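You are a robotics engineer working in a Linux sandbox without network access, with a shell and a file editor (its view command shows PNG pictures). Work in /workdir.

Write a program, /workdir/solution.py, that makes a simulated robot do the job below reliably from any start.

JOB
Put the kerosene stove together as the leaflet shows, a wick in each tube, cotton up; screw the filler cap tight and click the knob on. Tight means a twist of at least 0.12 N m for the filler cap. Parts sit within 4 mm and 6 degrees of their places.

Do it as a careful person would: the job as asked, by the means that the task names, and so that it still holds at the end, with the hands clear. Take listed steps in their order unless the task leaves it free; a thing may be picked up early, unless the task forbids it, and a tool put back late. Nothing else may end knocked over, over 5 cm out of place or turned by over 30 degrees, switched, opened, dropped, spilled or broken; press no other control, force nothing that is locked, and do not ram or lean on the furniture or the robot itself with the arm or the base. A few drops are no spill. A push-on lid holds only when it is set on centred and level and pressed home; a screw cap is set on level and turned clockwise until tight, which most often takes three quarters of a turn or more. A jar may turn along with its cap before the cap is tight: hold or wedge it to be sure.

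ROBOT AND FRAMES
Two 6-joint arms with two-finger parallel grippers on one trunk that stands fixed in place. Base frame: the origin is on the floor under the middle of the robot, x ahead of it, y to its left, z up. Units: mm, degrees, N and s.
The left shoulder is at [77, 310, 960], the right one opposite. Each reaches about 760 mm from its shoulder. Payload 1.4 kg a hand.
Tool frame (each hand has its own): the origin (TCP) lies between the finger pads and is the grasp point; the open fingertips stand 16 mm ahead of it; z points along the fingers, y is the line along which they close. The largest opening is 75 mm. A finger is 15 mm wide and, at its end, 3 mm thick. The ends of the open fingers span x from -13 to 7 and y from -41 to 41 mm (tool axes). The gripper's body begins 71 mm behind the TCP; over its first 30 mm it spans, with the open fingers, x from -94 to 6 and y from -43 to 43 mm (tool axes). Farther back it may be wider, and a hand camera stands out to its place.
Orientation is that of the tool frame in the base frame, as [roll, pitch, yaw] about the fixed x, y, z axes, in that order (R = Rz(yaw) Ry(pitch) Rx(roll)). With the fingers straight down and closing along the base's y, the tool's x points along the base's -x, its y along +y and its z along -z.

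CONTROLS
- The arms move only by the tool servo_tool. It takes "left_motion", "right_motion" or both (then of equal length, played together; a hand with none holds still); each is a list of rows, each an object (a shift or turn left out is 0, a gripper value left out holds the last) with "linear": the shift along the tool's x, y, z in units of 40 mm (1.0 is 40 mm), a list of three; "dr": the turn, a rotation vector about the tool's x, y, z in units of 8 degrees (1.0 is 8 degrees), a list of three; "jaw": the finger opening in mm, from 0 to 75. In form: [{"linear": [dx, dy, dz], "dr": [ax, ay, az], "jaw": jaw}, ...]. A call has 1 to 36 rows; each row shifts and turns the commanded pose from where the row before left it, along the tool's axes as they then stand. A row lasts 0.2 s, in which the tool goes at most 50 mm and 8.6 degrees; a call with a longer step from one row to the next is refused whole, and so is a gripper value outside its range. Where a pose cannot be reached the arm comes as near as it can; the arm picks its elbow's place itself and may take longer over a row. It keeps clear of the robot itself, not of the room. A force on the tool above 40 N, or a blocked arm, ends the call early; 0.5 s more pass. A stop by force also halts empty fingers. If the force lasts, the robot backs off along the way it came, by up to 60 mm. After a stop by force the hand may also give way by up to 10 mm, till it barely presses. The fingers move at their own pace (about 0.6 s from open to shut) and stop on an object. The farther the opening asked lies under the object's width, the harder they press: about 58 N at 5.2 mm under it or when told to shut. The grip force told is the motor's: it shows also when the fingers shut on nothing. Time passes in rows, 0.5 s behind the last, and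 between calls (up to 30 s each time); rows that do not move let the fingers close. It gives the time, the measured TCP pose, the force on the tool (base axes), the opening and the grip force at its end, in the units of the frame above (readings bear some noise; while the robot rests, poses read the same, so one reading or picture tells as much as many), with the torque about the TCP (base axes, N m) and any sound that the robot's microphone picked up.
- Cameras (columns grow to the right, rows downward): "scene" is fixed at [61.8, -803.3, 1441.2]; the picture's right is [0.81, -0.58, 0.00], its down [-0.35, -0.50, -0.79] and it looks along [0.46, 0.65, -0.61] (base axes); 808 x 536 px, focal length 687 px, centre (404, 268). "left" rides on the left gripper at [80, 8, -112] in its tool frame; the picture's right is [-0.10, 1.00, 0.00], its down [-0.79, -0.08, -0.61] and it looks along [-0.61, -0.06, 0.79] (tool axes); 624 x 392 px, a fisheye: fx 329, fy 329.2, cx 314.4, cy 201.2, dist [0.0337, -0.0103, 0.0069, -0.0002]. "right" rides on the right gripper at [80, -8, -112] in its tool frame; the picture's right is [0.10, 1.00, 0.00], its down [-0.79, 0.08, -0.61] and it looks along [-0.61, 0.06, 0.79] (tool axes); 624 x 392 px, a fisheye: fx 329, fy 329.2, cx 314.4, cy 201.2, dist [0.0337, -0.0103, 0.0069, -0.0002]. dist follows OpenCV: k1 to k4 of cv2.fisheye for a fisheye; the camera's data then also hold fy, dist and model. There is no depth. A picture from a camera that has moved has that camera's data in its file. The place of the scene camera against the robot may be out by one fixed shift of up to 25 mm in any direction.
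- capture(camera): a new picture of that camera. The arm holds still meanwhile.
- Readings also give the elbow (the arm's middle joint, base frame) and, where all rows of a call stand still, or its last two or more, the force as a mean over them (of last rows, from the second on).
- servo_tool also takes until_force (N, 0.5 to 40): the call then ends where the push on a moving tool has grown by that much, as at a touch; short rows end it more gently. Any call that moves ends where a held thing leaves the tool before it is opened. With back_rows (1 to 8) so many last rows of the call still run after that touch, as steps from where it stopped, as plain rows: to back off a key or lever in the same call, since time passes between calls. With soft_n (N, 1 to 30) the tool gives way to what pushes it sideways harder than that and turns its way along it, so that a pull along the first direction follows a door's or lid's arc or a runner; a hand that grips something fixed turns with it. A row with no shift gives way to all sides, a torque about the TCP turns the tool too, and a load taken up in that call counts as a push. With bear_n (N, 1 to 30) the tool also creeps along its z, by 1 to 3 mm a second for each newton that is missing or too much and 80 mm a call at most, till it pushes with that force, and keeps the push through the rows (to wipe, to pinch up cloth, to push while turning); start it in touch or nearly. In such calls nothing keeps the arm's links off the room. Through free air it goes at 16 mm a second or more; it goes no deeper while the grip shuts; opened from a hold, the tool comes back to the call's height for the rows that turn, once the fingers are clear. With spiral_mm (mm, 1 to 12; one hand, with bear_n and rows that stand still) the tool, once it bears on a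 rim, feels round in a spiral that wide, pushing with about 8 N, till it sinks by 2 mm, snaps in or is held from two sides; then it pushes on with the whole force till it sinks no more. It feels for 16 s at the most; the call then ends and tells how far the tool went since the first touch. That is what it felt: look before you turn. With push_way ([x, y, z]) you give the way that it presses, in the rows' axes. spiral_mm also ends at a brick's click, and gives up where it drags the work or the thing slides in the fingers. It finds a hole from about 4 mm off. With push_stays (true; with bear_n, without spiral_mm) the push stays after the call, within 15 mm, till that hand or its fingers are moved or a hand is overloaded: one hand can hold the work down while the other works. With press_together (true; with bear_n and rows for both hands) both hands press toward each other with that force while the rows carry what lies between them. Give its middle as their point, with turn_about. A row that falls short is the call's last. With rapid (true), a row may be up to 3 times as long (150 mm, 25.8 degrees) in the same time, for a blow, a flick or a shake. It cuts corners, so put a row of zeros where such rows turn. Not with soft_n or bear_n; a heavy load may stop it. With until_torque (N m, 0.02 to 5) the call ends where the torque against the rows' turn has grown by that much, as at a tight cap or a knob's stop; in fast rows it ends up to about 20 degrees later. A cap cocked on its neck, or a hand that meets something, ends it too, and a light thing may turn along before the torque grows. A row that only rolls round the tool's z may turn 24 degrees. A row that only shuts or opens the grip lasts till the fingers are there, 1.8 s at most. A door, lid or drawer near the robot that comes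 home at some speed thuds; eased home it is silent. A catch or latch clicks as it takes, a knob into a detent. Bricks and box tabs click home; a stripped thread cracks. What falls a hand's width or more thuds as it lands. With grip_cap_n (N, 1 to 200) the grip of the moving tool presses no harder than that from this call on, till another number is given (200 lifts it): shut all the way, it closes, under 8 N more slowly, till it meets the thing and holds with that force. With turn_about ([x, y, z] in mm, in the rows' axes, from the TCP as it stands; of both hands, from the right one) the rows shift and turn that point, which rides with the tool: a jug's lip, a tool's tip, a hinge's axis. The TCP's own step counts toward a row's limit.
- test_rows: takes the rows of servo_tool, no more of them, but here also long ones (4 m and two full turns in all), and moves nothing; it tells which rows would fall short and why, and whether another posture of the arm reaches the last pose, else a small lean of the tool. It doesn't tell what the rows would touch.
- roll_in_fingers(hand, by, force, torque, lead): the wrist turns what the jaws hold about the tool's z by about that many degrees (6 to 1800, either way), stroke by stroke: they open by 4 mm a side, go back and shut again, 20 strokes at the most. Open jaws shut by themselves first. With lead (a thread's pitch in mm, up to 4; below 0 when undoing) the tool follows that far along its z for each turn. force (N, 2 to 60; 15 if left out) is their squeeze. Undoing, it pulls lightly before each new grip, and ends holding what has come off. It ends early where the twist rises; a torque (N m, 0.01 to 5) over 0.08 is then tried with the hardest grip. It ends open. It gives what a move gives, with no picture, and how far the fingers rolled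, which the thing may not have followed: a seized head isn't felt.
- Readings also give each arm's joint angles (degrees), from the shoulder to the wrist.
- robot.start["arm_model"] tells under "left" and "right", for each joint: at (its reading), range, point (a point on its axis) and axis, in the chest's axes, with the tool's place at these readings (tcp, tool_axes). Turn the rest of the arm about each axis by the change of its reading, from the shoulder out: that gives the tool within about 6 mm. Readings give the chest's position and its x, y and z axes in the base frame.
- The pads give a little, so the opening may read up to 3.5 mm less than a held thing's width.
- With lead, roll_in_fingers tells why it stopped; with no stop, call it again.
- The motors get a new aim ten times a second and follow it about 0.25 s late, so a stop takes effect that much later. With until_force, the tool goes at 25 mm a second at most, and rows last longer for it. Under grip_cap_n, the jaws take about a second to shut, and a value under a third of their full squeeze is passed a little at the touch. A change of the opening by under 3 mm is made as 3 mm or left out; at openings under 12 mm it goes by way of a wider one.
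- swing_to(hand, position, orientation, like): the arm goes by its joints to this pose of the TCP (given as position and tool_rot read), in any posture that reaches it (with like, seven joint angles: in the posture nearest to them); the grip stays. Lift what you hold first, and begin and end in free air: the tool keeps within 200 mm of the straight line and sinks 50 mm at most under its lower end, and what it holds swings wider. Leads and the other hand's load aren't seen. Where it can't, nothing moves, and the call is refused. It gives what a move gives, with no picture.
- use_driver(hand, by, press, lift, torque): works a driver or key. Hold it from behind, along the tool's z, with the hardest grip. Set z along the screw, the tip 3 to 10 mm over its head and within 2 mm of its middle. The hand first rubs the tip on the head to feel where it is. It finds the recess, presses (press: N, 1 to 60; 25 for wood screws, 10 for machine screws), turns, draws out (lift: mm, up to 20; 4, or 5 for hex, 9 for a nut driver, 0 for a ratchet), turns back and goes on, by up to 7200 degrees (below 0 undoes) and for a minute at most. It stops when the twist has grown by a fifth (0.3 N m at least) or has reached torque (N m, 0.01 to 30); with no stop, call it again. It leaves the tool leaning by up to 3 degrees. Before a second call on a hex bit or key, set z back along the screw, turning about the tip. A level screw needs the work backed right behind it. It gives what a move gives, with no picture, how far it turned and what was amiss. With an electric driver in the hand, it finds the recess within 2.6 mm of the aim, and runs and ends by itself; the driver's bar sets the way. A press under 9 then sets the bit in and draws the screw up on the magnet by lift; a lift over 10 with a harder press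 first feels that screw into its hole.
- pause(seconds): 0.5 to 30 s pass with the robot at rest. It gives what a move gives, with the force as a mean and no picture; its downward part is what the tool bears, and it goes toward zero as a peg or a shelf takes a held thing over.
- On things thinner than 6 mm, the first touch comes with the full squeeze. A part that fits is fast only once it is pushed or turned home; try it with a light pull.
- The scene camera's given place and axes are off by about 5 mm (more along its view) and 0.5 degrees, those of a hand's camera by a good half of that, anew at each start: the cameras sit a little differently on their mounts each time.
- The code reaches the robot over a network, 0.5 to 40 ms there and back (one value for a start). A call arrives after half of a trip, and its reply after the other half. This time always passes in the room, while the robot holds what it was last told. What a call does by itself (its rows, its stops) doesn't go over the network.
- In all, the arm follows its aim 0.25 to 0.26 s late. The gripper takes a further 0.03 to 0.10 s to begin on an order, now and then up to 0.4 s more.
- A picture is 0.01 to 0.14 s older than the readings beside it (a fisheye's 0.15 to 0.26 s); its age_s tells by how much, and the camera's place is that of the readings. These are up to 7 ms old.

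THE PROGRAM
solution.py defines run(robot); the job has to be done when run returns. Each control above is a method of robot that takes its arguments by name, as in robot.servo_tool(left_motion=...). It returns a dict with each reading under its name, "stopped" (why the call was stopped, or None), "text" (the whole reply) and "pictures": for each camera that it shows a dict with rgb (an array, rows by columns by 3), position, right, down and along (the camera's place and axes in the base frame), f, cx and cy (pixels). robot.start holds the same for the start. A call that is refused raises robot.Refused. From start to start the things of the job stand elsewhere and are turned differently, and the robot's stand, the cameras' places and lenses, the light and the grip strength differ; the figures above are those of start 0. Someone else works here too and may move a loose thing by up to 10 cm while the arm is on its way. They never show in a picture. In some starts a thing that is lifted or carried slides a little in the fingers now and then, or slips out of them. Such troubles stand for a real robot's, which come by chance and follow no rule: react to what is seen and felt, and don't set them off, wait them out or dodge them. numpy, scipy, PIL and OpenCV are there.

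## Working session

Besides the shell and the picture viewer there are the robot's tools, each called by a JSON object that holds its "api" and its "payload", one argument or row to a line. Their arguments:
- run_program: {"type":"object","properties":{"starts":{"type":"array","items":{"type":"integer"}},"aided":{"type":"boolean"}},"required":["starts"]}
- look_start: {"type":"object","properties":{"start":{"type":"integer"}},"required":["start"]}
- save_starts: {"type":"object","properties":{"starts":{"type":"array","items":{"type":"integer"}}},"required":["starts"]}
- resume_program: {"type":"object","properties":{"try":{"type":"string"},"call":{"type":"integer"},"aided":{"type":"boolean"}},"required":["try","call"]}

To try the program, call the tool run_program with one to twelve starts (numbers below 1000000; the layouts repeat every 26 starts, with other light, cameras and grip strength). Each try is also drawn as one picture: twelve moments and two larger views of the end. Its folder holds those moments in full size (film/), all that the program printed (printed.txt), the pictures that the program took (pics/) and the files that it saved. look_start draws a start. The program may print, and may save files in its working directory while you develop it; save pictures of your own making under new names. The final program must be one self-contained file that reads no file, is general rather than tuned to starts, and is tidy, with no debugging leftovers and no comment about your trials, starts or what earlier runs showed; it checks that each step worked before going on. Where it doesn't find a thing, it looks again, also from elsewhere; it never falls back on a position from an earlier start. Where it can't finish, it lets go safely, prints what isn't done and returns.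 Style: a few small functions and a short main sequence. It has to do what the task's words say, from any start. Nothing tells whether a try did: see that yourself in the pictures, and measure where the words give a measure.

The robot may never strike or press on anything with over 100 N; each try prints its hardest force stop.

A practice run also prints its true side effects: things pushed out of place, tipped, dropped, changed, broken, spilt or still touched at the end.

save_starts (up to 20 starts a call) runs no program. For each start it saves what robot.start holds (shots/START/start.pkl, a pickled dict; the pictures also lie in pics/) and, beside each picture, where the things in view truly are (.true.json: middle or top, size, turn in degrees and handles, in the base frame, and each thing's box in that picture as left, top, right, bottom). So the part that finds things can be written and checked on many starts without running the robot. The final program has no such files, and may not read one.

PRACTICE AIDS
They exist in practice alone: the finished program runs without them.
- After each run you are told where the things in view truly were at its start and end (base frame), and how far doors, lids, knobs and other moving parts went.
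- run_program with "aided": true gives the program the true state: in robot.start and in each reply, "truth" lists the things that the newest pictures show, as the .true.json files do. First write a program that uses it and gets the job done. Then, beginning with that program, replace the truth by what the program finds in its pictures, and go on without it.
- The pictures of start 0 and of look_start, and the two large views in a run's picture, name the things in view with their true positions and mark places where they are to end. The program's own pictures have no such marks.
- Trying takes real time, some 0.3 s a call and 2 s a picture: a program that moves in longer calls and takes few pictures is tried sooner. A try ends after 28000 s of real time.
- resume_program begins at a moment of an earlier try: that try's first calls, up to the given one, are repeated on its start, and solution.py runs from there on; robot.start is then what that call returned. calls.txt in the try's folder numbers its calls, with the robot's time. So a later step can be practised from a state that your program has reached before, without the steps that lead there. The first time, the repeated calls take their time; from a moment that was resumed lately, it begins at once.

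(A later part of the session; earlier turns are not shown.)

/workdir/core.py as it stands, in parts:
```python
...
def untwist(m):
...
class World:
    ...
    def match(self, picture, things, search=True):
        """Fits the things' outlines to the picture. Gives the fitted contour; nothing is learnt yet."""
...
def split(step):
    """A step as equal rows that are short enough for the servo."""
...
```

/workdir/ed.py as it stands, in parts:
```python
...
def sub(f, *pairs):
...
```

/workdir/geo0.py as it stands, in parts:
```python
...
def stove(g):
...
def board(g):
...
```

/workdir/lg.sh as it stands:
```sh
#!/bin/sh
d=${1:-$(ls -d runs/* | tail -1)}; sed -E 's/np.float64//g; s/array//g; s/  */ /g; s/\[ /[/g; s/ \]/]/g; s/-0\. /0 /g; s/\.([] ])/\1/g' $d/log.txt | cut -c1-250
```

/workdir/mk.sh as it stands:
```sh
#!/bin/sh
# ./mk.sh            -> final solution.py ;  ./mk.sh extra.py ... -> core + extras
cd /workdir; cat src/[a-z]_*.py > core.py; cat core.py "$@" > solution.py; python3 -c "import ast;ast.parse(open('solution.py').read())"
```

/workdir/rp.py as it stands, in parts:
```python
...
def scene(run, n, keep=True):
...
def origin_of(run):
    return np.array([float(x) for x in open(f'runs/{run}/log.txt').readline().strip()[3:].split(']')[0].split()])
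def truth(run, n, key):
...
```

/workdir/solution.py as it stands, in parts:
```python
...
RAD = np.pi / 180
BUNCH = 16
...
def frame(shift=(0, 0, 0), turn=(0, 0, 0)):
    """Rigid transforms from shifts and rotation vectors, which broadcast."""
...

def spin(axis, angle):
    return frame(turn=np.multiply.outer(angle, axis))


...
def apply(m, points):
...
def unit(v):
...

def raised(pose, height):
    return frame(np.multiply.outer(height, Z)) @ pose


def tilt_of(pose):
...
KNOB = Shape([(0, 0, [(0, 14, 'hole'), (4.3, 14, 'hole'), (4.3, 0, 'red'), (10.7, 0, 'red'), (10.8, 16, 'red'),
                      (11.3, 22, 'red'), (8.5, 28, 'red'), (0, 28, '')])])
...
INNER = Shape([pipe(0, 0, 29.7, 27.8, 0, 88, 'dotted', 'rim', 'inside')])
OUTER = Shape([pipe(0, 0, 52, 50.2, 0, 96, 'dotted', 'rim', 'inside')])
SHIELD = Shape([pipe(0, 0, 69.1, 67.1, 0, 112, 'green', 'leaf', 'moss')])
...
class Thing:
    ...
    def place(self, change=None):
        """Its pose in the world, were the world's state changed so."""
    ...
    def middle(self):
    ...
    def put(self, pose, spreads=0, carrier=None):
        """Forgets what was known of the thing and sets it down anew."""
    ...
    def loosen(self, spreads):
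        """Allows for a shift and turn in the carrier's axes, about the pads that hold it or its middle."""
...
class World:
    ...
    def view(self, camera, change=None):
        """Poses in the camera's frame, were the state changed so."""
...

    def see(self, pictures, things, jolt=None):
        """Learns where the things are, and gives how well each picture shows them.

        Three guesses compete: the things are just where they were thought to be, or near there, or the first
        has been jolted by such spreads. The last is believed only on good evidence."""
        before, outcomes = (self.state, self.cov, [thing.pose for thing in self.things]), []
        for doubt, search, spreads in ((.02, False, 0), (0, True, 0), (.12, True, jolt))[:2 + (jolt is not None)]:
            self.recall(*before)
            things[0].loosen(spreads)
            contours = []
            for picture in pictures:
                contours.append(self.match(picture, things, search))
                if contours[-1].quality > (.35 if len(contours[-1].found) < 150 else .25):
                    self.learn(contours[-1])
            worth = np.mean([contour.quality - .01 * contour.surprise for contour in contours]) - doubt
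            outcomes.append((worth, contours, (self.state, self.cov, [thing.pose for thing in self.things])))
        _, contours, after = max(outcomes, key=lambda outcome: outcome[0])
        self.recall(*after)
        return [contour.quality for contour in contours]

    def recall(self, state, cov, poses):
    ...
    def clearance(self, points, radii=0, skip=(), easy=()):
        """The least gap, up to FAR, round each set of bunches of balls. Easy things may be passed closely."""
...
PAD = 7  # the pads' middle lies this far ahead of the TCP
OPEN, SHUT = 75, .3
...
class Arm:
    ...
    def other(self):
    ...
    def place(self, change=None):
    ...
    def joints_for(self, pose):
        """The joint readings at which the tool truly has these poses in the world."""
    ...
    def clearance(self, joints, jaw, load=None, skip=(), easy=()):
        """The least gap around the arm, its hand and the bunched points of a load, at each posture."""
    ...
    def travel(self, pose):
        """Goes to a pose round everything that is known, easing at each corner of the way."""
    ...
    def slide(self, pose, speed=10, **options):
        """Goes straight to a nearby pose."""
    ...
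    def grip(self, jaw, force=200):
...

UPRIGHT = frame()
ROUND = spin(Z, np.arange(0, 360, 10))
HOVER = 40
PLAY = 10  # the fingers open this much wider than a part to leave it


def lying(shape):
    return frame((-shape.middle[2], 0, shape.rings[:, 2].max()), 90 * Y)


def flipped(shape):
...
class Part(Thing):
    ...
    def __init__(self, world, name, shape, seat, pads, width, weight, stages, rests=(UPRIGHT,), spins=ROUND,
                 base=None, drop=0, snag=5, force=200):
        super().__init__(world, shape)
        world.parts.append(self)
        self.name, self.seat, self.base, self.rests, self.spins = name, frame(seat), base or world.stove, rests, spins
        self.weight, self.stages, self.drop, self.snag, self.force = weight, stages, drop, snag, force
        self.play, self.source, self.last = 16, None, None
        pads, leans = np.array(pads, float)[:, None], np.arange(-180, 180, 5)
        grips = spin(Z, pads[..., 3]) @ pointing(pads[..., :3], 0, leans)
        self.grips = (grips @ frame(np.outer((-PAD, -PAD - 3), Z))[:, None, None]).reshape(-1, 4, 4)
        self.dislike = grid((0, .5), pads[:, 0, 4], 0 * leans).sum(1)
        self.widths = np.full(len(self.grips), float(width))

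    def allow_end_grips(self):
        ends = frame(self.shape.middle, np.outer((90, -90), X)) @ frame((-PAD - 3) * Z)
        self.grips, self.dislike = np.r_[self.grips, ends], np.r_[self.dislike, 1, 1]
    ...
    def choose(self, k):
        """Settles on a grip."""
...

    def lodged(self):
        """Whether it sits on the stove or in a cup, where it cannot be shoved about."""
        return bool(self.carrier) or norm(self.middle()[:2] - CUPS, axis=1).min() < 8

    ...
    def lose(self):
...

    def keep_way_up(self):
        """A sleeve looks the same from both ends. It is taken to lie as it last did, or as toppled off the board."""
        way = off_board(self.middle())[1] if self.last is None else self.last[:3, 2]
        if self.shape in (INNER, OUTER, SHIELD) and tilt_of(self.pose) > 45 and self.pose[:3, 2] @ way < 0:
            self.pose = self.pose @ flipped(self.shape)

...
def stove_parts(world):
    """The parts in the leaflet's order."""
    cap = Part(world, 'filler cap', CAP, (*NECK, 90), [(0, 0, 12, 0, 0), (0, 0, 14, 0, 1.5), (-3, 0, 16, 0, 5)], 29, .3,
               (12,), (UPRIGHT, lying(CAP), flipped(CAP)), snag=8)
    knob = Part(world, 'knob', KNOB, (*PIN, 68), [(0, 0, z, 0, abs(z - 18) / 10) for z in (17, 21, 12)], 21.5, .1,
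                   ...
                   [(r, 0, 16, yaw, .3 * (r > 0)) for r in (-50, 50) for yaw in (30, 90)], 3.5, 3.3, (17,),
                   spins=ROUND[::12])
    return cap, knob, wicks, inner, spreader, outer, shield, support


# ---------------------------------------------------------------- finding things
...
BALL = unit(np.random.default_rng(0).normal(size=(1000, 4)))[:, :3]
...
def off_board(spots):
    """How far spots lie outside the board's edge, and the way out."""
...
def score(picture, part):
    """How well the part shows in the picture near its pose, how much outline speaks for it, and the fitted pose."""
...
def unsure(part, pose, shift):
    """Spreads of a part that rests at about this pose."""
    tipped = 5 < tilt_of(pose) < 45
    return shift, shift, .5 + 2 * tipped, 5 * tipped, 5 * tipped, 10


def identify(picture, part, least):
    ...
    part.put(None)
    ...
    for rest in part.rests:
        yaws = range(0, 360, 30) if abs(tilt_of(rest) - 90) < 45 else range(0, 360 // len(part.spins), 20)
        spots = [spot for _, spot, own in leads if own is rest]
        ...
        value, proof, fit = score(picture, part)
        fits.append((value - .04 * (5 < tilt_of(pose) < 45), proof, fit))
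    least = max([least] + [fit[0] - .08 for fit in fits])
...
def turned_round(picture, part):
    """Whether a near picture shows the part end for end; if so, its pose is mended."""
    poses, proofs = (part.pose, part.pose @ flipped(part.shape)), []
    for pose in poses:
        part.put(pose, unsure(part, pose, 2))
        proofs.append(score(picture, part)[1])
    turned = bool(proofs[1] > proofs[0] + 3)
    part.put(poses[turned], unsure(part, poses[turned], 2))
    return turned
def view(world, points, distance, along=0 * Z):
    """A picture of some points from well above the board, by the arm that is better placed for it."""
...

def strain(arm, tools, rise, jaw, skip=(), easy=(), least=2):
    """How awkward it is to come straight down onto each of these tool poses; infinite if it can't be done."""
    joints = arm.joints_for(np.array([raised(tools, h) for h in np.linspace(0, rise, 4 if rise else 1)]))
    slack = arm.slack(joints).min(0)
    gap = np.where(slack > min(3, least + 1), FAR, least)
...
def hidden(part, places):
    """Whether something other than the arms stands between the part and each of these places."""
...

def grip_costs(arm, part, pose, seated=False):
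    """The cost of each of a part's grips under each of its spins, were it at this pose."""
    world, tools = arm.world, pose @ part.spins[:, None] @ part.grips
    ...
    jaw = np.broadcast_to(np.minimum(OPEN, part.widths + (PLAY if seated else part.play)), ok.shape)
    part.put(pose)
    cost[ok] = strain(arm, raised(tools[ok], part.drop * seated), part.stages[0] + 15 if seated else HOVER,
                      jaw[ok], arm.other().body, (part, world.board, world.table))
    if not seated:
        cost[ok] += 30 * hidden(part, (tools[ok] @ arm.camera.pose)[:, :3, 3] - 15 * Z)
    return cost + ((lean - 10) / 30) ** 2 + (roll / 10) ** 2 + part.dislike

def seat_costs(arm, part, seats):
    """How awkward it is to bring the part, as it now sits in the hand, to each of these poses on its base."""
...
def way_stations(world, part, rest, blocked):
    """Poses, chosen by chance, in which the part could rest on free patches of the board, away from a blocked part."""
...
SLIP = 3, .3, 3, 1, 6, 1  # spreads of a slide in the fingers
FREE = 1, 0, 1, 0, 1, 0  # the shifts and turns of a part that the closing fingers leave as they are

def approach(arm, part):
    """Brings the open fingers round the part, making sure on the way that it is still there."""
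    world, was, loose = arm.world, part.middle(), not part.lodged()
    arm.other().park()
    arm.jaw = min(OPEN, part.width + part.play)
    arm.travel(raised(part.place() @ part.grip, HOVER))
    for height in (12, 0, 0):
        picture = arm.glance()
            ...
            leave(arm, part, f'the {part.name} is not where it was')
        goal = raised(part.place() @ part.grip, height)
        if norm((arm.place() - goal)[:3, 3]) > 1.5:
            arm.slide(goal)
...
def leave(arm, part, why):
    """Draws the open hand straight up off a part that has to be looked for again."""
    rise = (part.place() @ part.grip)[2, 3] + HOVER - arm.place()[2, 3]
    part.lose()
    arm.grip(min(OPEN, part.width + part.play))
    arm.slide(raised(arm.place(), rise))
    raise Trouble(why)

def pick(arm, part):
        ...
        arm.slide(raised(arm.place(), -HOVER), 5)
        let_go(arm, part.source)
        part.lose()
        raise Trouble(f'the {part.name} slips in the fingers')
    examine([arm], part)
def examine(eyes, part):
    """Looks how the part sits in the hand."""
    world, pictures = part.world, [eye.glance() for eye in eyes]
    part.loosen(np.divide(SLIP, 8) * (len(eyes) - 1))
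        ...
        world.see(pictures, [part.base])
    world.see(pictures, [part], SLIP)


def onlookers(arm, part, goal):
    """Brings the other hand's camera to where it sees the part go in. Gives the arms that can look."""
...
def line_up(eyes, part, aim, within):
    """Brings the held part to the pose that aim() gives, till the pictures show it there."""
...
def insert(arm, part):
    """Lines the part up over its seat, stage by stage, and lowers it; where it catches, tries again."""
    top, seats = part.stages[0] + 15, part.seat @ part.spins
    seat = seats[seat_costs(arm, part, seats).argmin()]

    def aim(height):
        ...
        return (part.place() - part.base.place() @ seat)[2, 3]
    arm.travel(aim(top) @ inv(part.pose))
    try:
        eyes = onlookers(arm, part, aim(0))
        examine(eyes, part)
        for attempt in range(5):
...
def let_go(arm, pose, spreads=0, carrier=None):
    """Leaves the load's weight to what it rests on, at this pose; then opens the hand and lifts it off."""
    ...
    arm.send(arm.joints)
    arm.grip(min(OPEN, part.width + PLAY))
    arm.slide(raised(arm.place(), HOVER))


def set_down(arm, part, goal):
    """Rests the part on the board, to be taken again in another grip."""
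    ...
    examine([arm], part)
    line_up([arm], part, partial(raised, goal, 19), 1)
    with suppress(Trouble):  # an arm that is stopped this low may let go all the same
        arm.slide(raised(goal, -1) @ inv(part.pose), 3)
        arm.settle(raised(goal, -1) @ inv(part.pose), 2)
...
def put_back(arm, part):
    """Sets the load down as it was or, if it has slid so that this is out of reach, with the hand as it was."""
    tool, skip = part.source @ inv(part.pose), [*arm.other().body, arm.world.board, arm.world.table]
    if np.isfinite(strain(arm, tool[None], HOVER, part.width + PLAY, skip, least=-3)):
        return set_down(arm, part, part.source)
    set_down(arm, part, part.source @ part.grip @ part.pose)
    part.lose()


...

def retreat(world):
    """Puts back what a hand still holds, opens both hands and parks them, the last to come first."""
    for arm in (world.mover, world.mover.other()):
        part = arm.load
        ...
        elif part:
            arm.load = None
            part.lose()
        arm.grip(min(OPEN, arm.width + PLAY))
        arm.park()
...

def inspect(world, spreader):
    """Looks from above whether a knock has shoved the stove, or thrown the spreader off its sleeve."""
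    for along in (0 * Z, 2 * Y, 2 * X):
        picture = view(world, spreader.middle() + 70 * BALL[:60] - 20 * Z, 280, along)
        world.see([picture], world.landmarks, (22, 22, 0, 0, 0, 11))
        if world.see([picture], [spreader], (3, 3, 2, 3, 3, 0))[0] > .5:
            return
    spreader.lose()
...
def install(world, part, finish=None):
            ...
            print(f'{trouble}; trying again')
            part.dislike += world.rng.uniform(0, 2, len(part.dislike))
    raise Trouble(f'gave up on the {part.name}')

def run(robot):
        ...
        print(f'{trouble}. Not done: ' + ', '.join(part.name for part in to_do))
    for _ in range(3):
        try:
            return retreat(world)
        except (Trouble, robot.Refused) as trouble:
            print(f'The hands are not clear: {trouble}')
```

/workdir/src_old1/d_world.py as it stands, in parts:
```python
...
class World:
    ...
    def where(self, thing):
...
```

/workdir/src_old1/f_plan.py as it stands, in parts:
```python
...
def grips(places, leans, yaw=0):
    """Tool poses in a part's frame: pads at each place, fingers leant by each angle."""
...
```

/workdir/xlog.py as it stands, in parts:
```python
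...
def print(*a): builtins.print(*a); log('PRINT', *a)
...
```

```bash
cd /workdir && cat ed.py && cat > e1.py <<'EOF'
from ed import sub
sub('a_math', '''def raised(pose, height):
    return frame(np.multiply.outer(height, Z)) @ pose
''', '''def raised(pose, height, way=Z):
    return frame(np.multiply.outer(height, way)) @ pose
''')
# see with leaps
sub('d_world', '''    def see(self, pictures, things, jolt=None):
        """Learns where the things are, and gives how well each picture shows them.

        Three guesses compete: the things are just where they were thought to be, or near there, or the first
        has been jolted by such spreads. The last is believed only on good evidence."""
        before, outcomes = (self.state, self.cov, [thing.pose for thing in self.things]), []
        for doubt, search, spreads in ((.02, False, 0), (0, True, 0), (.12, True, jolt))[:2 + (jolt is not None)]:
            self.recall(*before)
            things[0].loosen(spreads)
''', '''    def see(self, pictures, things, jolt=None, leaps=(UPRIGHT,)):
        """Learns where the things are, and gives how well each picture shows them.

        Guesses compete: the things are just where they were thought to be, or near there, or the first has made
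        one of these leaps and been jolted by such spreads. The last is believed only on good evidence."""
        before, outcomes = (self.state, self.cov, [thing.pose for thing in self.things]), []
        guesses = [(.02, False, 0, UPRIGHT), (0, True, 0, UPRIGHT)]
        for doubt, search, spreads, leap in guesses + [(.12, True, jolt, leap) for leap in leaps if jolt]:
            self.recall(*before)
            things[0].pose = leap @ things[0].pose
            things[0].loosen(spreads)
''')
sub('a_math', '''def spin(axis, angle):''', '''UPRIGHT = frame()


def spin(axis, angle):''')
sub('e_parts', '''UPRIGHT = frame()
ROUND''', '''ROUND''')
sub('e_parts', '''def lying(shape):
    return frame((-shape.middle[2], 0, shape.rings[:, 2].max()), 90 * Y)
''', '''def lying(shape, tilt=90):
    return frame(np.sin(tilt * RAD) * np.array((-shape.middle[2], 0, shape.rings[:, 2].max())), tilt * Y)
''')
sub('e_parts', '''        self.widths = np.full(len(self.grips), float(width))

''', '''        self.widths = np.full(len(self.grips), float(width))
        self.choose(0)

''')
sub('e_parts', '''    def lodged(self):''', '''    def shun_grip(self, weight):
        """Makes the chosen grip, and those like it, less welcome; and stirs the liking for all."""
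        alike = self.grips[:, :3, 2] @ self.grip[:3, 2] > .97
        self.dislike += weight * alike + self.world.rng.uniform(0, 2, len(alike))

    def access(self, pose):
        """The side from which the hand comes: above, or the mouth of a sleeve that is held by its wall."""
        return pose[..., :3, 2] if self.shape in (OUTER, SHIELD) else Z

    def lodged(self):''')
sub('e_parts', '''    def keep_way_up(self):
        """A sleeve looks the same from both ends. It is taken to lie as it last did, or as toppled off the board."""
        way = off_board(self.middle())[1] if self.last is None else self.last[:3, 2]
        if self.shape in (INNER, OUTER, SHIELD) and tilt_of(self.pose) > 45 and self.pose[:3, 2] @ way < 0:
''', '''    def fall(self):
        """Loses a part that has left the hand. A sleeve may now lie, or lean on something."""
        self.lose()
        if self.shape in (INNER, OUTER, SHIELD):
            self.rests = (UPRIGHT, *[lying(self.shape, tilt) for tilt in (90, 20, 40)])

    def keep_way_up(self):
        """The inner sleeve looks the same from both ends. It lies as it last did, or as toppled off the board."""
        way = off_board(self.middle())[1] if self.last is None else self.last[:3, 2]
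        if self.shape is INNER and tilt_of(self.pose) > 60 and self.pose[:3, 2] @ way < 0:
''')
sub('e_parts', '''                   spins=ROUND[::12])
''', '''                   spins=ROUND[::12])
    for sleeve in (outer, shield):
        sleeve.spins = np.r_[ROUND, ROUND @ flipped(sleeve.shape)]
''')
sub('f_find', '''    tipped = 5 < tilt_of(pose) < 45
''', '''    tipped = 5 < tilt_of(pose) < 60
''')
sub('f_find', '''if abs(tilt_of(rest) - 90) < 45 else range(0, 360 // len''', '''if abs(tilt_of(rest) - 90) < 80 else range(0, 360 // len''')
sub('f_find', '''value - .04 * (5 < tilt_of(pose) < 45)''', '''value - .04 * (5 < tilt_of(pose) < 60)''')
sub('f_find', '''    poses, proofs = (part.pose, part.pose @ flipped(part.shape)), []
    for pose in poses:
        part.put(pose, unsure(part, pose, 2))
        proofs.append(score(picture, part)[1])
    turned = bool(proofs[1] > proofs[0] + 3)
''', '''    poses, proofs = (part.pose, part.pose @ flipped(part.shape)), []
    for pose in poses:
        part.put(pose, unsure(part, pose, 2))
        proofs.append(score(picture, part)[1])
    turned = bool(proofs[1] > max(proofs[0], 0) + 3)
''')
sub('g_plan', '''def strain(arm, tools, rise, jaw, skip=(), easy=(), least=2):
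    """How awkward it is to come straight down onto each of these tool poses; infinite if it can't be done."""
    joints = arm.joints_for(np.array([raised(tools, h) for h in np.linspace(0, rise, 4 if rise else 1)]))
''', '''def strain(arm, tools, rise, jaw, skip=(), easy=(), least=2, way=Z):
    """How awkward it is to come from this way straight onto each of these tool poses; infinite if it can't be done."""
    joints = arm.joints_for(np.array([raised(tools, h, way) for h in np.linspace(0, rise, 4 if rise else 1)]))
''')
sub('g_plan', '''def grip_costs(arm, part, pose, seated=False):
''', '''def pick_costs(arm, part, tools, jaws):
    """Costs of taking a part with these tool poses: it may be hidden, glare from straight above, or share the jaws."""
    world, eyes = arm.world, (tools @ arm.camera.pose)[:, :3, 3]
    between = apply(tools, np.multiply.outer(np.outer(jaws, np.linspace(-.5, .5, BUNCH)), Y) + 12 * Z)
    others = world.clearance(between[:, None], 0, [part, *set(world.things) - set(world.parts)])
    glare = unit(eyes - part.middle())[:, 2] > .95 - (part.shape is not KNOB) * -1
    return 30 * hidden(part, eyes - 15 * Z) + 8 * glare + np.where(others < 2, np.inf, 0)


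def grip_costs(arm, part, pose, seated=False):
''')
sub('g_plan', '''.95 - (part.shape is not KNOB) * -1''', '''(.95 if part.shape is KNOB else 1)''')
sub('g_plan', '''    part.put(pose)
    cost[ok] = strain(arm, raised(tools[ok], part.drop * seated), part.stages[0] + 15 if seated else HOVER,
                      jaw[ok], arm.other().body, (part, world.board, world.table))
    if not seated:
        cost[ok] += 30 * hidden(part, (tools[ok] @ arm.camera.pose)[:, :3, 3] - 15 * Z)
''', '''    ways = np.broadcast_to(part.access(pose @ part.spins[:, None]), (*ok.shape, 3))
    part.put(pose)
    cost[ok] = strain(arm, raised(tools[ok], part.drop * seated), part.stages[0] + 15 if seated else HOVER,
                      jaw[ok], arm.other().body, (part, world.board, world.table), way=ways[ok])
    ok = np.isfinite(cost)
    if not seated and ok.any():
        cost[ok] += pick_costs(arm, part, tools[ok], jaw[ok])
''')
sub('h_move', '''FREE = 1,''', '''SWINGS = frame(PAD * Z) @ spin(Y, np.arange(-90, 91, 15)) @ frame(-PAD * Z)  # how a load may turn between the pads
FREE = 1,''')
sub('h_move', '''    world, was, loose = arm.world, part.middle(), not part.lodged()
''', '''    world, was, loose, way = arm.world, part.middle(), not part.lodged(), part.access(part.place())
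''')
sub('h_move', '''    arm.travel(raised(part.place() @ part.grip, HOVER))
''', '''    arm.travel(raised(part.place() @ part.grip, HOVER, way))
''')
sub('h_move', '''        goal = raised(part.place() @ part.grip, height)
''', '''        goal = raised(part.place() @ part.grip, height, way)
''')
sub('h_move', '''    """Draws the open hand straight up off a part that has to be looked for again."""
    rise = (part.place() @ part.grip)[2, 3] + HOVER - arm.place()[2, 3]
    part.lose()
    arm.grip(min(OPEN, part.width + part.play))
    arm.slide(raised(arm.place(), rise))
''', '''    """Draws the open hand straight back off a part that has to be looked for again."""
    way = part.access(part.place())
    rise = (part.place() @ part.grip - arm.place())[:3, 3] @ way + HOVER
    part.lose()
    arm.grip(min(OPEN, part.width + part.play))
    arm.slide(raised(arm.place(), rise, way))
''')
sub('h_move', '''        let_go(arm, part.source)
        part.lose()
''', '''        let_go(arm, part.source)
        part.fall()
''')
sub('h_move', '''    """Looks how the part sits in the hand."""
''', '''    """Looks how the part sits in the hand. A heavy one that shows badly may have swung round."""
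''')
sub('h_move', '''    world.see(pictures, [part], SLIP)
''', '''    if max(world.see(pictures, [part], SLIP)) < .45 and part.weight >= 1:
        world.see(pictures, [part], SLIP, SWINGS)
''')
sub('h_move', '''    top, seats = part.stages[0] + 15, part.seat @ part.spins
    seat = seats[seat_costs(arm, part, seats).argmin()]
''', '''    top, seats = part.stages[0] + 15, part.seat @ part.spins
''')
sub('h_move', '''    arm.travel(aim(top) @ inv(part.pose))
    try:
        eyes = onlookers(arm, part, aim(0))
''', '''    for _ in range(3):
        seat = seats[seat_costs(arm, part, seats).argmin()]
        arm.travel(aim(top) @ inv(part.pose))
        examine([arm], part)
        if tilt_of(part.place()) < 12:
            break
    try:
        eyes = onlookers(arm, part, aim(0))
''')
sub('h_move', '''    arm.grip(min(OPEN, part.width + PLAY))
    arm.slide(raised(arm.place(), HOVER))
''', '''    arm.grip(min(OPEN, part.width + PLAY))
    arm.slide(raised(arm.place(), HOVER, part.access(part.place())))
''')
sub('h_move', '''    line_up([arm], part, partial(raised, goal, 19), 1)
    with suppress(Trouble):  # an arm that is stopped this low may let go all the same
''', '''    with suppress(Trouble):  # the very spot does not matter
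        line_up([arm], part, partial(raised, goal, 19), 1)
    with suppress(Trouble):  # an arm that is stopped this low may let go all the same
''')
sub('h_move', '''    """Sets the load down as it was or, if it has slid so that this is out of reach, with the hand as it was."""
    tool, skip = part.source @ inv(part.pose), [*arm.other().body, arm.world.board, arm.world.table]
    if np.isfinite(strain(arm, tool[None], HOVER, part.width + PLAY, skip, least=-3)):
        return set_down(arm, part, part.source)
    set_down(arm, part, part.source @ part.grip @ part.pose)
    part.lose()
''', '''    """Sets the load down as it was; if it has slid too far for that, in another pose or with the hand as it was."""
    world, skin = arm.world, part.shape.skin(8)
    stations = [part.source, *[pose for rest in part.rests[:2] for pose in way_stations(world, part, rest, None)]]
    goals = np.concatenate([pose @ part.spins for pose in stations])
    costs = strain(arm, goals @ inv(part.pose), HOVER, part.width + PLAY, arm.other().body, (world.board, world.table),
                   -3, part.access(goals)) + 30 * (np.arange(len(goals)) > 0)
    if np.isfinite(costs.min()):
        return set_down(arm, part, goals[costs.argmin()])
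    goal = part.source @ part.grip @ part.pose
    set_down(arm, part, raised(goal, max(0, apply(part.source, skin)[:, 2].min() - apply(goal, skin)[:, 2].min())))
    part.fall()
''')
sub('h_move', '''            arm.load = None
            part.lose()
''', '''            arm.load = None
            part.fall()
''')
sub('i_main', '''            part.dislike += world.rng.uniform(0, 2, len(part.dislike))
''', '''            part.shun_grip(attempt)
''')
sub('i_main', '''def inspect(world, spreader):
    """Looks from above whether a knock has shoved the stove, or thrown the spreader off its sleeve."""
    for along in (0 * Z, 2 * Y, 2 * X):
        picture = view(world, spreader.middle() + 70 * BALL[:60] - 20 * Z, 280, along)
        world.see([picture], world.landmarks, (22, 22, 0, 0, 0, 11))
        if world.see([picture], [spreader], (3, 3, 2, 3, 3, 0))[0] > .5:
''', '''def overlook(world, along=0 * Z):
    """A picture of the burner from above, by which even a hard shove to the stove is noticed."""
    picture = view(world, apply(world.stove.place(), 70 * BALL[:60] + 150 * Z), 280, along)
    world.see([picture], world.landmarks, (22, 22, 0, 0, 0, 11))
    return picture


def inspect(world, spreader):
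    """Makes sure that no knock has thrown the spreader off its sleeve."""
    for along in (0 * Z, 2 * Y, 2 * X):
        if world.see([overlook(world, along)], [spreader], (3, 3, 2, 3, 3, 0))[0] > .5:
''')
sub('i_main', '''                retreat(world)
            for _ in range(5):''', '''                retreat(world)
                overlook(world)
            for _ in range(5):''')
EOF
python3 e1.py && ./mk.sh && awk 'length>120' solution.py
for d in runs/04[0-4]_*; do [ -f $d/log.txt ] && ./lg.sh $d; done | awk '/^> /{fn=$2} /^ p[0-9]+ c[0-9]+ (r|l|rl|lr) (inner|outer|heat|pan)/ && (fn=="insert"||fn=="set_down"){m=0; for(i=6;i<=NF&&$i!="d";i++){v=$i+0; if(v>m)m=v}; k=$4" "length($3); n[k]++; if(m<.45)a[k]++; if(m<.55)b[k]++} END{for(k in n)print k,n[k],a[k]+0,b[k]+0}' | sort
```

```text
import glob
def path(f): return f if '.' in f else glob.glob(f'/workdir/src/{f}*')[0]
def sub(f, *pairs):
    f = path(f); s = open(f).read()
    for a, b in zip(pairs[::2], pairs[1::2]):
        assert a in s, (f, a)
        s = s.replace(a, b)
    open(f, 'w').write(s)
def between(f, a, b, new):
    f = path(f); s = open(f).read(); i = s.index(a); j = s.index(b, i) if b else len(s)
    open(f, 'w').write(s[:i] + new + s[j:])
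heat 1 10 0 0
heat 2 130 0 0
inner 1 38 24 28
inner 2 208 2 5
outer 1 8 5 8
outer 2 140 0 0
pan 2 85 0 0
```

```bash
cd /workdir && cat > t82.py <<'EOF'
from rp import *
import re
def heldpics(run):
    out = []; fn = None
    for l in open(f'runs/{run}/log.txt'):
        if l.startswith('> '): fn = l.split()
        m = re.match(r'\s+p(\d+) c\d+ (r|l|rl|lr) (inner|outer|heat|pan)', l)
        if m and fn[1] in ('insert', 'set_down'): out.append((int(m[1]), m[3], fn[1], len(m[2])))
    return out
for run in sys.argv[1:]:
    seen = {}; res = []
    for n, name, fn, eyes in heldpics(run):
        seen[name, fn] = seen.get((name, fn), 0) + 1
        if seen[name, fn] > (1 if fn == 'insert' else 3): continue
        pic, w, P = scene(run, n); p = P[name]; a = w.arms[0]
        p.put(inv(a.place()) @ p.place(), (.7, .3, .7, .7, 1.5, .7), a); p0 = p.pose
        q = w.see([pic], [p], SLIP)[0]; s = f'{n}{name[:3]}{fn[0]} {q:.2f}'
        if q < .55:
            q2 = w.see([pic], [p], SLIP, SWINGS)[0]; s += f'>{q2:.2f}@{untwist(p.pose @ inv(p0))[4]:.0f}'
        res.append(s)
    print(run, ' | '.join(res), flush=True)
EOF
(OMP_NUM_THREADS=1 python3 t82.py $(cd runs; ls -d 044_start{293,295,310,312,326,328,337} 039_*) > f1.txt 2>&1 &); OMP_NUM_THREADS=1 python3 t82.py $(cd runs; ls -d 041_* 040_*) > f2.txt 2>&1; sleep 3; cat f1.txt f2.txt
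```

```text
039_start230 185inns 0.45>0.45@-0 | 186inns 0.48>0.48@0 | 187inns 0.47>0.47@0 | 193inni 0.96 | 229outi 0.81 | 251heai 0.71 | 267pani 0.66
039_start233 162inns 0.47>0.46@2 | 163inns 0.47>0.47@-1 | 164inns 0.48>0.48@-1 | 170inni 0.72 | 200outi 0.86 | 218heai 0.77 | 234pani 0.69
039_start242 181inni 0.87 | 219outi 0.84 | 235heai 0.71 | 255pani 0.57
039_start243 198inns 0.55 | 199inns 0.44>0.45@-0 | 204inns 0.85 | 211inni 0.84 | 239outi 0.83 | 259heai 0.76 | 279pani 0.67
039_start246 267inni 0.68 | 295outi 0.54>0.55@0 | 313heai 0.67 | 343pani 0.63
039_start248 20outs 0.46>0.46@2 | 21outs 0.41>0.40@1 | 22outs 0.43>0.43@1 | 179inni 0.80 | 210outi 0.84 | 228heai 0.72 | 244pani 0.59
039_start250 179inni 0.86 | 211outi 0.83 | 227heai 0.81 | 245pani 0.59
039_start257 183inni 0.77 | 213outi 0.78 | 231heai 0.71 | 247pani 0.60
044_start293 170inni 0.76 | 206outi 0.71 | 226heai 0.69 | 242pani 0.56
044_start295 174inns 0.74 | 175inns 0.73 | 181inni 0.96 | 221outi 0.78 | 239heai 0.73 | 255pani 0.72
044_start310 184inns 0.37>0.34@-1 | 185inns 0.40>0.40@-1 | 191inni 0.94 | 219outi 0.81 | 249heai 0.71 | 271pani 0.61
044_start312 174inni 0.86 | 206outi 0.81 | 226heai 0.74 | 244pani 0.69
044_start326 31outs 0.53>0.53@-0 | 32outs 0.50>0.51@-0 | 33outs 0.51>0.52@-0 | 200inni 0.85 | 230outi 0.83 | 246heai 0.73 | 264pani 0.63
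044_start328 166inni 0.85 | 204outi 0.79 | 224heai 0.70 | 245pani 0.59
044_start337 175inns 0.14>0.14@-0 | 176inns 0.15>0.15@0 | 177inns 0.14>0.14@0 | 204inni 0.85 | 234outi 0.83 | 250heai 0.72 | 266pani 0.62
040_start269 167inns 0.79 | 168inns 0.80 | 169inns 0.79 | 188inni 0.73 | 224outi 0.76 | 250heai 0.71 | 266pani 0.65
040_start272 184inni 0.70 | 220outi 0.69 | 240heai 0.67 | 256pani 0.70
040_start273 202inni 0.79 | 236outi 0.83 | 237outs 0.34>0.35@-1 | 238outs 0.40>0.40@-0 | 239outs 0.39>0.38@-0 | 263heai 0.66 | 281pani 0.51>0.51@-0
040_start274 38outs 0.42>0.42@1 | 39outs 0.41>0.40@0 | 204inni 0.70 | 236outi 0.81 | 262heai 0.67 | 278pani 0.51>0.50@0
040_start276 174inni 0.84 | 200outi 0.87 | 218heai 0.71 | 219heas 0.69 | 220heas 0.71 | 221heas 0.69 | 262pani 0.61
040_start282 
040_start284 183inns 0.37>0.42@1 | 184inns 0.35>0.42@0 | 190inni 0.96 | 226outi 0.82 | 246heai 0.75 | 268pani 0.59
040_start285 167inns 0.40>0.40@0 | 168inns 0.37>0.38@0 | 173inns 0.08>0.27@-67 | 187inni 0.77 | 227outi 0.81 | 245heai 0.71 | 263pani 0.60
041_start276 184inni 0.86 | 210outi 0.88 | 228heai 0.67 | 250pani 0.62
041_start282 
041_start289 176inni 0.80 | 204outi 0.79 | 220heai 0.66 | 240pani 0.62
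041_start293 173inni 0.75 | 205outi 0.83 | 223heai 0.66 | 244pani 0.64
041_start295 481inns 0.45>0.44@-7 | 482inns 0.46>0.46@-1 | 488inni 0.87 | 518outi 0.78 | 534heai 0.71 | 555pani 0.70
041_start298 193inni 0.81 | 221outi 0.68 | 237heai 0.75 | 255pani 0.66
041_start308 180inns 0.46>0.45@0 | 181inns 0.49>0.49@0 | 182inns 0.49>0.49@0 | 188inni 0.94 | 222outi 0.93 | 240heai 0.68 | 258pani 0.68
041_start310 235inns 0.41>0.41@-1 | 236inns 0.39>0.39@-0 | 237inns 0.39>0.38@-0 | 249inni 1.02 | 281outi 0.82 | 297heai 0.72 | 315pani 0.68
```

```bash
cd /workdir && ./lg.sh runs/040_start285 | sed -n '/ p165 /,/ p188 /p' | cut -c1-170; python3 pv.py 2>&1 | tail -1; cat pv.py
```

```text
 p165 c476 r inner sleeve 0.27 0.27* 0.13 d [0 -0.3 -0.3 0.2 0 -0] at [-2.4 -482 17.6] true[1.4 1 -0.6] t90/90
 p166 c479 right stove 0.00 0.00 0.00 [0 0 0 0 0 0] [2.1 -1 0 0 0 -0.1]
 p166 c479 r inner sleeve 0.33 0.33* 0.34 d [0.6 -0.4 -0.6 -0.4 -0.7 -0] at [-2.9 -481.2 58.3] true[0.9 1.2 -2.3] t90/89
< pick 51.9s width 57.0 force 49.9
> set_down c479 inner sleeve right
 p167 c481 r inner sleeve 0.40 0.40* 0.40 d [-0.1 0 -0.1 0 0.1 0] at [-82.9 -250.3 69.5] true[-0.1 -0.7 -2.5] t91/91
 p168 c483 r inner sleeve 0.37 0.37* 0.38 d [0 0 0 0 0.1 0] at [-85.7 -253.7 49.7] true[0.7 0.7 -1.7] t91/91
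> plan c491 inner sleeve
< plan 109.1s right pick(yaw -129 lean 15) place(yaw 59 lean 15) pad [-2.9 0 75.2] w 58.0+16 final False [-112.2 -295.9 29.7]
> pick c491 inner sleeve right
 p169 c493 r inner sleeve 0.17 0.29* 0.29 d [-2.1 5.4 4.9 0.7 0.3 -0] at [-85.2 -261.2 29.8] true[1.2 8.2 -0.8] t90/90
 p170 c499 r inner sleeve 0.07 0.07 0.22* d [0 0 0 0 0 0] at [-85.2 -261.2 29.8] true[-5.8 16.2 -0.8] t90/90
 p171 c504 r inner sleeve 0.09 0.17* 0.19 d [0 0 0 0 0 -0] at [-85.2 -261.2 29.8] true[-2.8 14.2 -0.8] t90/90
 p172 c507 r inner sleeve 0.09 0.13* 0.18 d [0 0 0 0 0 0] at [-85.3 -260.3 71.5] true[0.3 11.3 -3.5] t90/90
< pick 110.9s width 58.9 force 50.3
> set_down c507 inner sleeve right
 p173 c510 r inner sleeve 0.13* 0.14 0.13 d [0 0 0 0 0 0] at [-87 -259.6 70.9] true[1 -10.4 -2.9] t88/90
 p174 c516 r inner sleeve 0.10* 0.13 0.14 d [0 0 0 0 0 0] at [-90.6 -258.4 48.6] true[0.6 -10.6 -2.6] t88/90
 p175 c518 r inner sleeve 0.10* 0.13 0.15 d [0 0 0 0 0 0] at [-89.9 -258.2 48.5] true[0.9 -10.8 -3.5] t87/90
> plan c522 inner sleeve
< plan 22.1s right pick(yaw 59 lean -25) place(yaw -78 lean 65) pad [0 0 50] w 58.0+16 final False [-141.8 -248.4 0]
> pick c522 inner sleeve right
 p176 c524 r inner sleeve 0.31 0.32* 0.32 d [1.2 -5.9 -0.4 -8.3 -1.5 0] at [-90.5 -258.6 29.6] true[-3.5 -8.4 -0.6] t90/90
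 p177 c528 r inner sleeve 0.36 0.37* 0.37 d [0.3 -0.6 -0.1 -0.2 0 0] at [-90.1 -258.8 29.4] true[-3.9 -8.2 -0.4] t90/90
 p178 c531 r inner sleeve 0.33 0.33* 0.33 d [0 0.2 0.3 -0.3 -0.1 0] at [-90.4 -258.3 29.4] true[-3.6 -8.7 -0.4] t90/90
 p179 c534 r inner sleeve 0.37 0.38 0.74* d [-1 -0.5 -10.1 -0.4 0 -0] at [-94.2 -267.6 70.1] true[0.2 0.6 -2.1] t90/90
< pick 60.8s width 58.6 force 50.3
> set_down c534 inner sleeve right
 p180 c537 r inner sleeve 0.91 0.91* 0.91 d [-0.1 0 -0.1 -0.1 0.1 0] at [-140.8 -248.7 85.1] true[-0.2 3.7 -1.1] t0/0
 p181 c540 r inner sleeve 0.72 0.72* 0.72 d [0 0 0 0 0 0] at [-141.6 -248.3 64.4] true[-0.4 3.3 -0.4] t1/0
> plan c544 inner sleeve
< plan 6.9s right pick(yaw -68 lean 15) place(yaw 30 lean 15) pad [0 0 76] w 58.0+16 final True [1.6 -0.4 75.5]
> pick c544 inner sleeve right
 p182 c546 r inner sleeve 0.49 0.49* 0.49 d [-3.7 -0.1 0 0 0 0] at [-143.3 -245 44] true[0.3 1 -0] t0/0
 p183 c548 r inner sleeve 0.45 0.46* 0.45 d [-0.1 0.1 0.1 0 0 0] at [-143.4 -244.9 44.2] true[0.4 0.9 -0.2] t0/0
 p184 c552 r inner sleeve 0.47 0.47* 0.46 d [0.2 0 0 0 0 0] at [-143.3 -245.1 44.2] true[0.3 1.1 -0.2] t0/0
 p185 c555 r inner sleeve 0.36 0.36* 0.36 d [3.8 0.8 -0.2 0.5 -2.3 0] at [-143.9 -246.7 84.9] true[-1.1 2.7 0.1] t0/2
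< pick 39.5s width 57.0 force 50.2
> insert c555 inner sleeve right
 p187 c560 lr inner sleeve 0.85 0.78 0.85* 0.78* 0.84 0.78 d [-3.9 -0.3 0.6 -0.2 2.4 -0] at [1.2 -5 191.9] true[0.2 0.8 0.1] t2/2
 p189 c566 lr inner sleeve 0.75 0.74 0.76* 0.74* 0.79 0.74 d [-0.1 0 0.1 0 0 -0] at [1.4 -3 175] true[0.4 1.1 -1] t0/0
 p191 c571 lr inner sleeve 0.81 0.72 0.81* 0.72* 0.84 0.72 d [-0.1 0.1 0 0.1 0 0] at [2 -1.1 174.6] true[0.7 1 -0.6] t0/0
 p193 c575 lr inner sleeve 0.71 0.67 0.71* 0.67* 0.62 0.30 d [0.1 0 -0.4 0 0.2 0] at [1.1 -0.6 151] true[0.7 0.7 0] t0/0
 p195 c578 lr inner sleeve 0.61 0.66 0.60* 0.67* 0.67 0.66 d [0 -0.1 0 -0.1 0 -0] at [2 -1.1 152.1] true[0.8 0.3 -0.1] t0/0
 p197 c581 lr inner sleeve 0.73 0.68 0.73* 0.68* 0.70 0.68 d [-0.1 0 -0.1 0 0.1 0] at [2 -0.6 118.7] true[-0.2 -0.1 0.3] t0/0
< insert 148.8s eyes 2 (yaw 30 lean 15) at [0.3 0 -0.8 -0.1 0 30] sag [3.8 -6.3 -0.9 0.1 -0.2 -0.2]
> seated c584 inner sleeve
 p199 c586 lr inner sleeve 0.79 0.73 0.75* 0.73* 0.74 0.72 d [0.7 -0.5 -0.4 -0.1 -0.5 0] at [2.2 -1.1 119.1] true[0.6 0.4 -0.1] t0/0
< seated 7.5s True [0.7 -0.5 -0.4 -0.1 -0.5 0]
> plan c587 flame spreader
< plan 2.2s right pick(yaw 20 lean 15) place(yaw 20 lean 15) pad [-0.8 0 28.9] w 12.6+16 final True [1.9 -1 155.1]
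> pick c587 flame spreader right
 p200 c589 r flame spreader 0.90 0.90* 0.90 d [0 -0.9 0.1 0 0 -0] at [-114.4 -166.4 14.1] true[-0.6 1.4 -0.1] t0/0
 p201 c592 r flame spreader 0.87 0.87* 0.87 d [-0.2 -0.1 0.1 0 0 -0] at [-114.5 -166.5 14.2] true[-0.5 1.5 -0.2] t0/0
 p202 c594 r flame spreader 0.85 0.85* 0.86 d [-0.2 0 0.1 0 0 0] at [-114.6 -166.6 14.3] true[-0.4 1.6 -0.3] t0/0
 p203 c597 r inner sleeve 0.00 0.00* d [0 0 0 0 0 0] at [1.3 -0.7 119.1] true[0.6 0.4 -0.1] t0/0
 p203 c597 r flame spreader 0.68 0.68* 0.58 d [1.1 -0.1 0.8 0.1 -0.1 -0] at [-114.5 -167 54.1] true[-0.5 1 -0.1] t0/0
< pick 34.7s width 12.5 force 50.1
> insert c597 flame spreader right
 p205 c601 lr inner sleeve 0.61 0.60 0.61* 0.60* d [-0.1 -0.1 0.2 0 0 -0] at [1.4 -0.8 119.3] true[0.8 0.5 -0.3] t0/1
 p205 c601 lr flame spreader 0.53 0.78 0.54* 0.78* 0.55 0.78 d [-0.9 0 0.5 -0.1 -0.1 0] at [1.2 -2.6 197.5] true[1 1.2 -0.5] t1/1
 p207 c606 lr inner sleeve 0.72 0.34 0.72* 0.34* d [-0.2 0.1 0.1 0.1 0 0] at [1.4 -1 119.5] true[1 0.5 -0.5] t0/0
 p207 c606 lr flame spreader 0.63 0.77 0.64* 0.77* 0.64 0.76 d [0.3 0 -0.3 -0.1 -0.3 0] at [1.3 -0.1 181.8] true[0 0.8 -0.8] t1/1
 p209 c609 lr inner sleeve 0.66 0.46 0.66* 0.46* d [-0.1 0 0 0 0 0] at [1.5 -1 119.6] true[1.1 0.6 -0.6] t0/0
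 p209 c609 lr flame spreader 0.59 0.71 0.59* 0.71* 0.63 0.72 d [0 0 0.3 0.1 0.5 0] at [1.4 -0.2 169.8] true[0.1 0.9 -0.8] t0/0
< insert 63.6s eyes 2 (yaw 30 lean 15) at [0.3 0.7 0.2 0 0.1 29.9] sag [4.3 -5.9 -0.1 0.1 -0.4 -0.1]
> seated c612 flame spreader
 p211 c614 lr flame spreader 0.59 0.77 0.59* 0.78* 0.61 0.77 d [0.1 0.8 0 0.1 0.5 0] at [1.2 0 169.6] true[0.1 0.8 -0.6] t0/0
< seated 8.9s True [0.1 0.8 0 0.1 0.5 0]
> plan c615 outer sleeve
< plan 2.0s right pick(yaw -60 lean 25) place(yaw 40 lean 25) pad [0 51.5 86] w 2.7+16 final True [1.4 -0.2 75.5]
> pick c615 outer sleeve right
 p212 c617 r outer sleeve 0.09 0.43 0.43* d [6.5 -10.6 0.4 0 0 -0] at [-159 -364.2 48.5] true[0 1.2 -0.5] t0/0
PRINT the outer sleeve is not where it was; trying again
> retreat c619
> survey c624
 p213 identify outer sleeve 0.62 [-160.3 -363.5 48.5] true[1.3 0.5 -0.5] t0/0
 p214 identify outer sleeve 0.57 [-159.4 -364.1 48.1] true[0.4 1.1 -0.1] t0/0
< survey 15.1s outer-
> survey c628
 p215 identify outer sleeve 0.60 [-159.7 -363.9 48.5] true[0.7 0.9 -0.5] t0/0
 p216 identify outer sleeve 0.52 [-159.3 -363 48.1] true[0.3 0 -0.1] t0/0
< survey 15.9s outer-
> survey c632
 p218 identify outer sleeve 0.53 [-161.6 -368.7 47.8] true[2.6 5.7 0.2] t0/0
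 p219 identify outer sleeve 0.73 [-159.8 -363.4 48.5] true[0.8 0.4 -0.5] t0/0
 p220 identify outer sleeve 0.62 [-159.6 -364 48.5] true[0.6 1 -0.5] t0/0
 p221 identify outer sleeve 0.60 [-158.9 -364 48.1] true[-0.1 1 -0.1] t0/0
< survey 66.9s outer+
> plan c644 outer sleeve
< plan 1.4s right pick(yaw -70 lean 30) place(yaw 30 lean 30) pad [0 51.5 86] w 2.7+16 final True [1.5 0.5 75.5]
> pick c644 outer sleeve right
 p222 c646 r outer sleeve 0.46 0.46* 0.45 d [0.5 0.6 0.2 0 0 -0] at [-158.2 -364.3 48.3] true[-0.8 1.3 -0.3] t0/0
 p223 c648 r outer sleeve 0.48 0.48* 0.48 d [0.1 -0.1 0 0 0 -0] at [-158.4 -364.4 48.2] true[-0.6 1.4 -0.2] t0/0
 p224 c650 r outer sleeve 0.47 0.48* 0.47 d [0.1 -0.5 0 0 0 -0] at [-158.7 -364.5 48.2] true[-0.3 1.5 -0.2] t0/0
 p225 c653 r outer sleeve 0.63 0.63* 0.66 d [3 -0.9 -0.3 -0.8 0.3 0] at [-157.1 -368.1 90.5] true[0.1 2.1 0.5] t1/1
< pick 27.8s width 2.7 force 49.8
> insert c653 outer sleeve right
 p227 c658 lr outer sleeve 0.90 0.80 0.90* 0.80* 0.91 0.82 d [-0.8 1.3 0.2 0.6 0.4 0] at [2.3 2.1 256] true[0.8 1 -0] t1/0
 p229 c664 lr outer sleeve 0.96 0.80 0.96* 0.80* 0.97 0.79 d [0.2 0.4 0.1 0.2 -0.1 0] at [0.8 -0.3 238.5] true[0.4 1.2 -0.5] t1/0
 p231 c669 lr outer sleeve 0.85 0.80 0.85* 0.80* 0.88 0.80 d [-0.3 0.1 0.2 0 0 -0] at [-0.1 0.6 179.6] true[0.7 1 -0.6] t0/0
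 p233 c672 lr outer sleeve 0.87 0.79 0.87* 0.79* 0.89 0.79 d [0 0.1 0.1 0 0 -0] at [0.6 -0.4 179.7] true[1.2 0.5 -0.7] t0/0
 p235 c676 lr outer sleeve 0.79 0.78 0.79* 0.78* 0.83 0.77 d [0 0.1 0.2 0 -0.2 -0] at [2.4 -1.3 157] true[1.5 0.2 0] t1/0
 p237 c679 lr outer sleeve 0.75 0.79 0.75* 0.79* 0.77 0.78 d [-0.5 -0.1 0.2 -0.1 0.2 -0] at [2.1 -1.4 124] true[0.9 1.2 -1] t0/0
< insert 116.8s eyes 2 (yaw 30 lean 30) at [0.3 -0.2 0.5 -0.1 -0.1 30] sag [2.7 -6.6 -3 -0.1 0.2 -0.1]
> seated c682 outer sleeve
 p239 c684 lr outer sleeve 0.76 0.82 0.76* 0.82* 0.77 0.82 d [0 -0.5 -0.4 -0.2 0.3 -0] at [2.2 -1.5 123.1] true[1.7 1.4 -0.1] t0/0
< seated 10.0s True [0 -0.5 -0.4 -0.2 0.3 -0]
> plan c685 heat shield
< plan 2.0s right pick(yaw -10 lean 30) place(yaw 50 lean 30) pad [0 68.5 102] w 3.5+16 final True [1.9 -1.2 75.5]
> pick c685 heat shield right
 p240 c687 r heat shield 0.65 0.65* 0.65 d [0.9 -1.2 -0.2 0 0 -0] at [50.7 -274.4 55.8] true[-1.7 2.4 0.2] t0/0
 p241 c689 r heat shield 0.59 0.59* 0.59 d [0 0.2 0.1 0 0 0] at [50.9 -274.1 55.9] true[-1.9 2.1 0.1] t0/0
 p242 c691 r heat shield 0.60 0.60* 0.60 d [0.1 0.2 0 0 0 0] at [50.8 -274 56] true[-1.8 2 -0] t0/0
 p243 c697 r heat shield 0.61 0.65* 0.66 d [3.4 -1.7 1.3 -1.2 -0.1 0] at [56.7 -275.6 98.5] true[-1.7 2.6 0.5] t2/1
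< pick 38.7s width 2.9 force 50.2
> insert c697 heat shield right
 p245 c701 lr heat shield 0.83 0.71 0.83* 0.71* 0.83 0.72 d [-0.8 0.2 0.2 0 0.1 -0] at [3 -2.1 287.9] true[1.2 1.4 -0.9] t1/1
 p247 c708 lr heat shield 0.83 0.71 0.83* 0.71* 0.83 0.71 d [0.1 0 0.2 0 0 0] at [1.8 -2 268] true[1.6 0.6 -1] t0/0
 p249 c715 lr heat shield 0.65 0.68 0.65* 0.68* 0.68 0.68 d [0.6 -0.2 0.2 -0.1 -0.3 -0] at [0.3 -0.1 171] true[1.4 0.9 -1] t0/0
 p251 c722 lr heat shield 0.63 0.66 0.63* 0.66* 0.63 0.66 d [0 -0.1 0 -0.1 0 0] at [1.7 1 143] true[1.1 0.5 -0] t0/0
 p253 c728 lr heat shield 0.65 0.68 0.65* 0.68* 0.63 0.67 d [0.2 0 0 0 -0.1 0] at [1.7 -0.4 143.8] true[1.1 1 0.2] t0/0
 p255 c731 lr heat shield 0.63 0.66 0.63* 0.66* 0.62 0.65 d [-0.2 -0.1 0 -0.1 0.1 0] at [2.2 0 131.7] true[0.7 0.6 -0.7] t0/0
< insert 148.4s eyes 2 (yaw 50 lean 30) at [0.5 0.4 0.2 -0.1 -0.1 50] sag [1.7 -6.4 -3.8 -0.2 0.5 -0.4]
> seated c734 heat shield
 p257 c736 lr heat shield 0.65 0.69 0.65* 0.69* 0.71 0.68 d [-0.2 0.2 -0.3 0.1 0.2 0] at [1.9 -0.4 131.2] true[1 0.9 -0.2] t0/0
< seated 11.3s True [-0.2 0.2 -0.3 0.1 0.2 0]
> plan c737 pan support
< plan 1.1s right pick(yaw 1 lean 20) place(yaw 30 lean 20) pad [-43.3 -25 16] w 3.5+16 final True [1.9 -0.5 195.2]
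> pick c737 pan support right
 p258 c739 r pan support 0.72 0.72* 0.72 d [-0.6 0.4 0.3 0 0 0.1] at [-10.8 237.4 13.2] true[-0.2 -0.4 -0.2] t0/0
 p259 c745 r pan support 0.72 0.72* 0.72 d [0.4 0.2 -0.1 0 0 -0] at [-10.3 237.4 13.1] true[-0.7 -0.4 -0.1] t0/0
 p260 c747 r pan support 0.72 0.72* 0.72 d [0 0.1 0 0 0 -0] at [-10.3 237.4 13] true[-0.7 -0.4 -0] t0/0
 p261 c752 r pan support 0.73 0.73* 0.73 d [-0.3 -0.2 0.1 0 0 -0.1] at [-10.3 236.9 52.3] true[-0.7 0.1 -0.3] t0/0
< pick 59.9s width 3.7 force 49.7
> insert c752 pan support right
 p263 c757 lr pan support 0.71 0.60 0.71* 0.60* 0.72 0.60 d [-0.1 -0.1 0.2 0 0 -0.1] at [5.6 -1.5 240] true[0.6 0.2 -0] t0/0
 p265 c763 lr pan support 0.71 0.60 0.71* 0.60* 0.71 0.60 d [0 0 -0.2 0 0.1 -0] at [1.9 -0.6 223.2] true[0.4 0.5 -0.2] t0/0
 p267 c766 lr pan support 0.72 0.58 0.72* 0.58* 0.71 0.58 d [-0.1 -0.1 0 0 0.1 -0] at [1.3 0.5 208] true[1.1 0.7 0] t0/0
< insert 93.4s eyes 2 (yaw 30 lean 21) at [0 0.3 0.3 0 -0.1 -0.1] sag [2.8 -7.3 -3 -0.2 0.2 -0.2]
> seated c769 pan support
 p269 c771 lr pan support 0.74 0.59 0.74* 0.59* 0.75 0.59 d [0 0.2 -0.1 0 0.1 -0.1] at [1.4 0.5 207.6] true[1 0.8 0.4] t0/0
< seated 7.4s True [0 0.2 -0.1 0 0.1 -0.1]
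> retreat c772
END 4278s cpu 733s calls 777 pics 269
IndexError: list index out of range
"""pv.py run n1 n2 ...: sheet of raw hand pictures (upright)"""
import sys, glob, cv2
from tools import sheet
fs = sorted(glob.glob(f'runs/{sys.argv[1]}/pics/*_*t.png'), key=lambda f: int(f.split('/')[-1].split('_')[0]))
sheet([cv2.imread(fs[int(n) + 1])[::-1, ::-1].copy() for n in sys.argv[2:]], 3 if len(sys.argv) > 6 else 2, 'v/a.png', .8, labels=sys.argv[2:])
```

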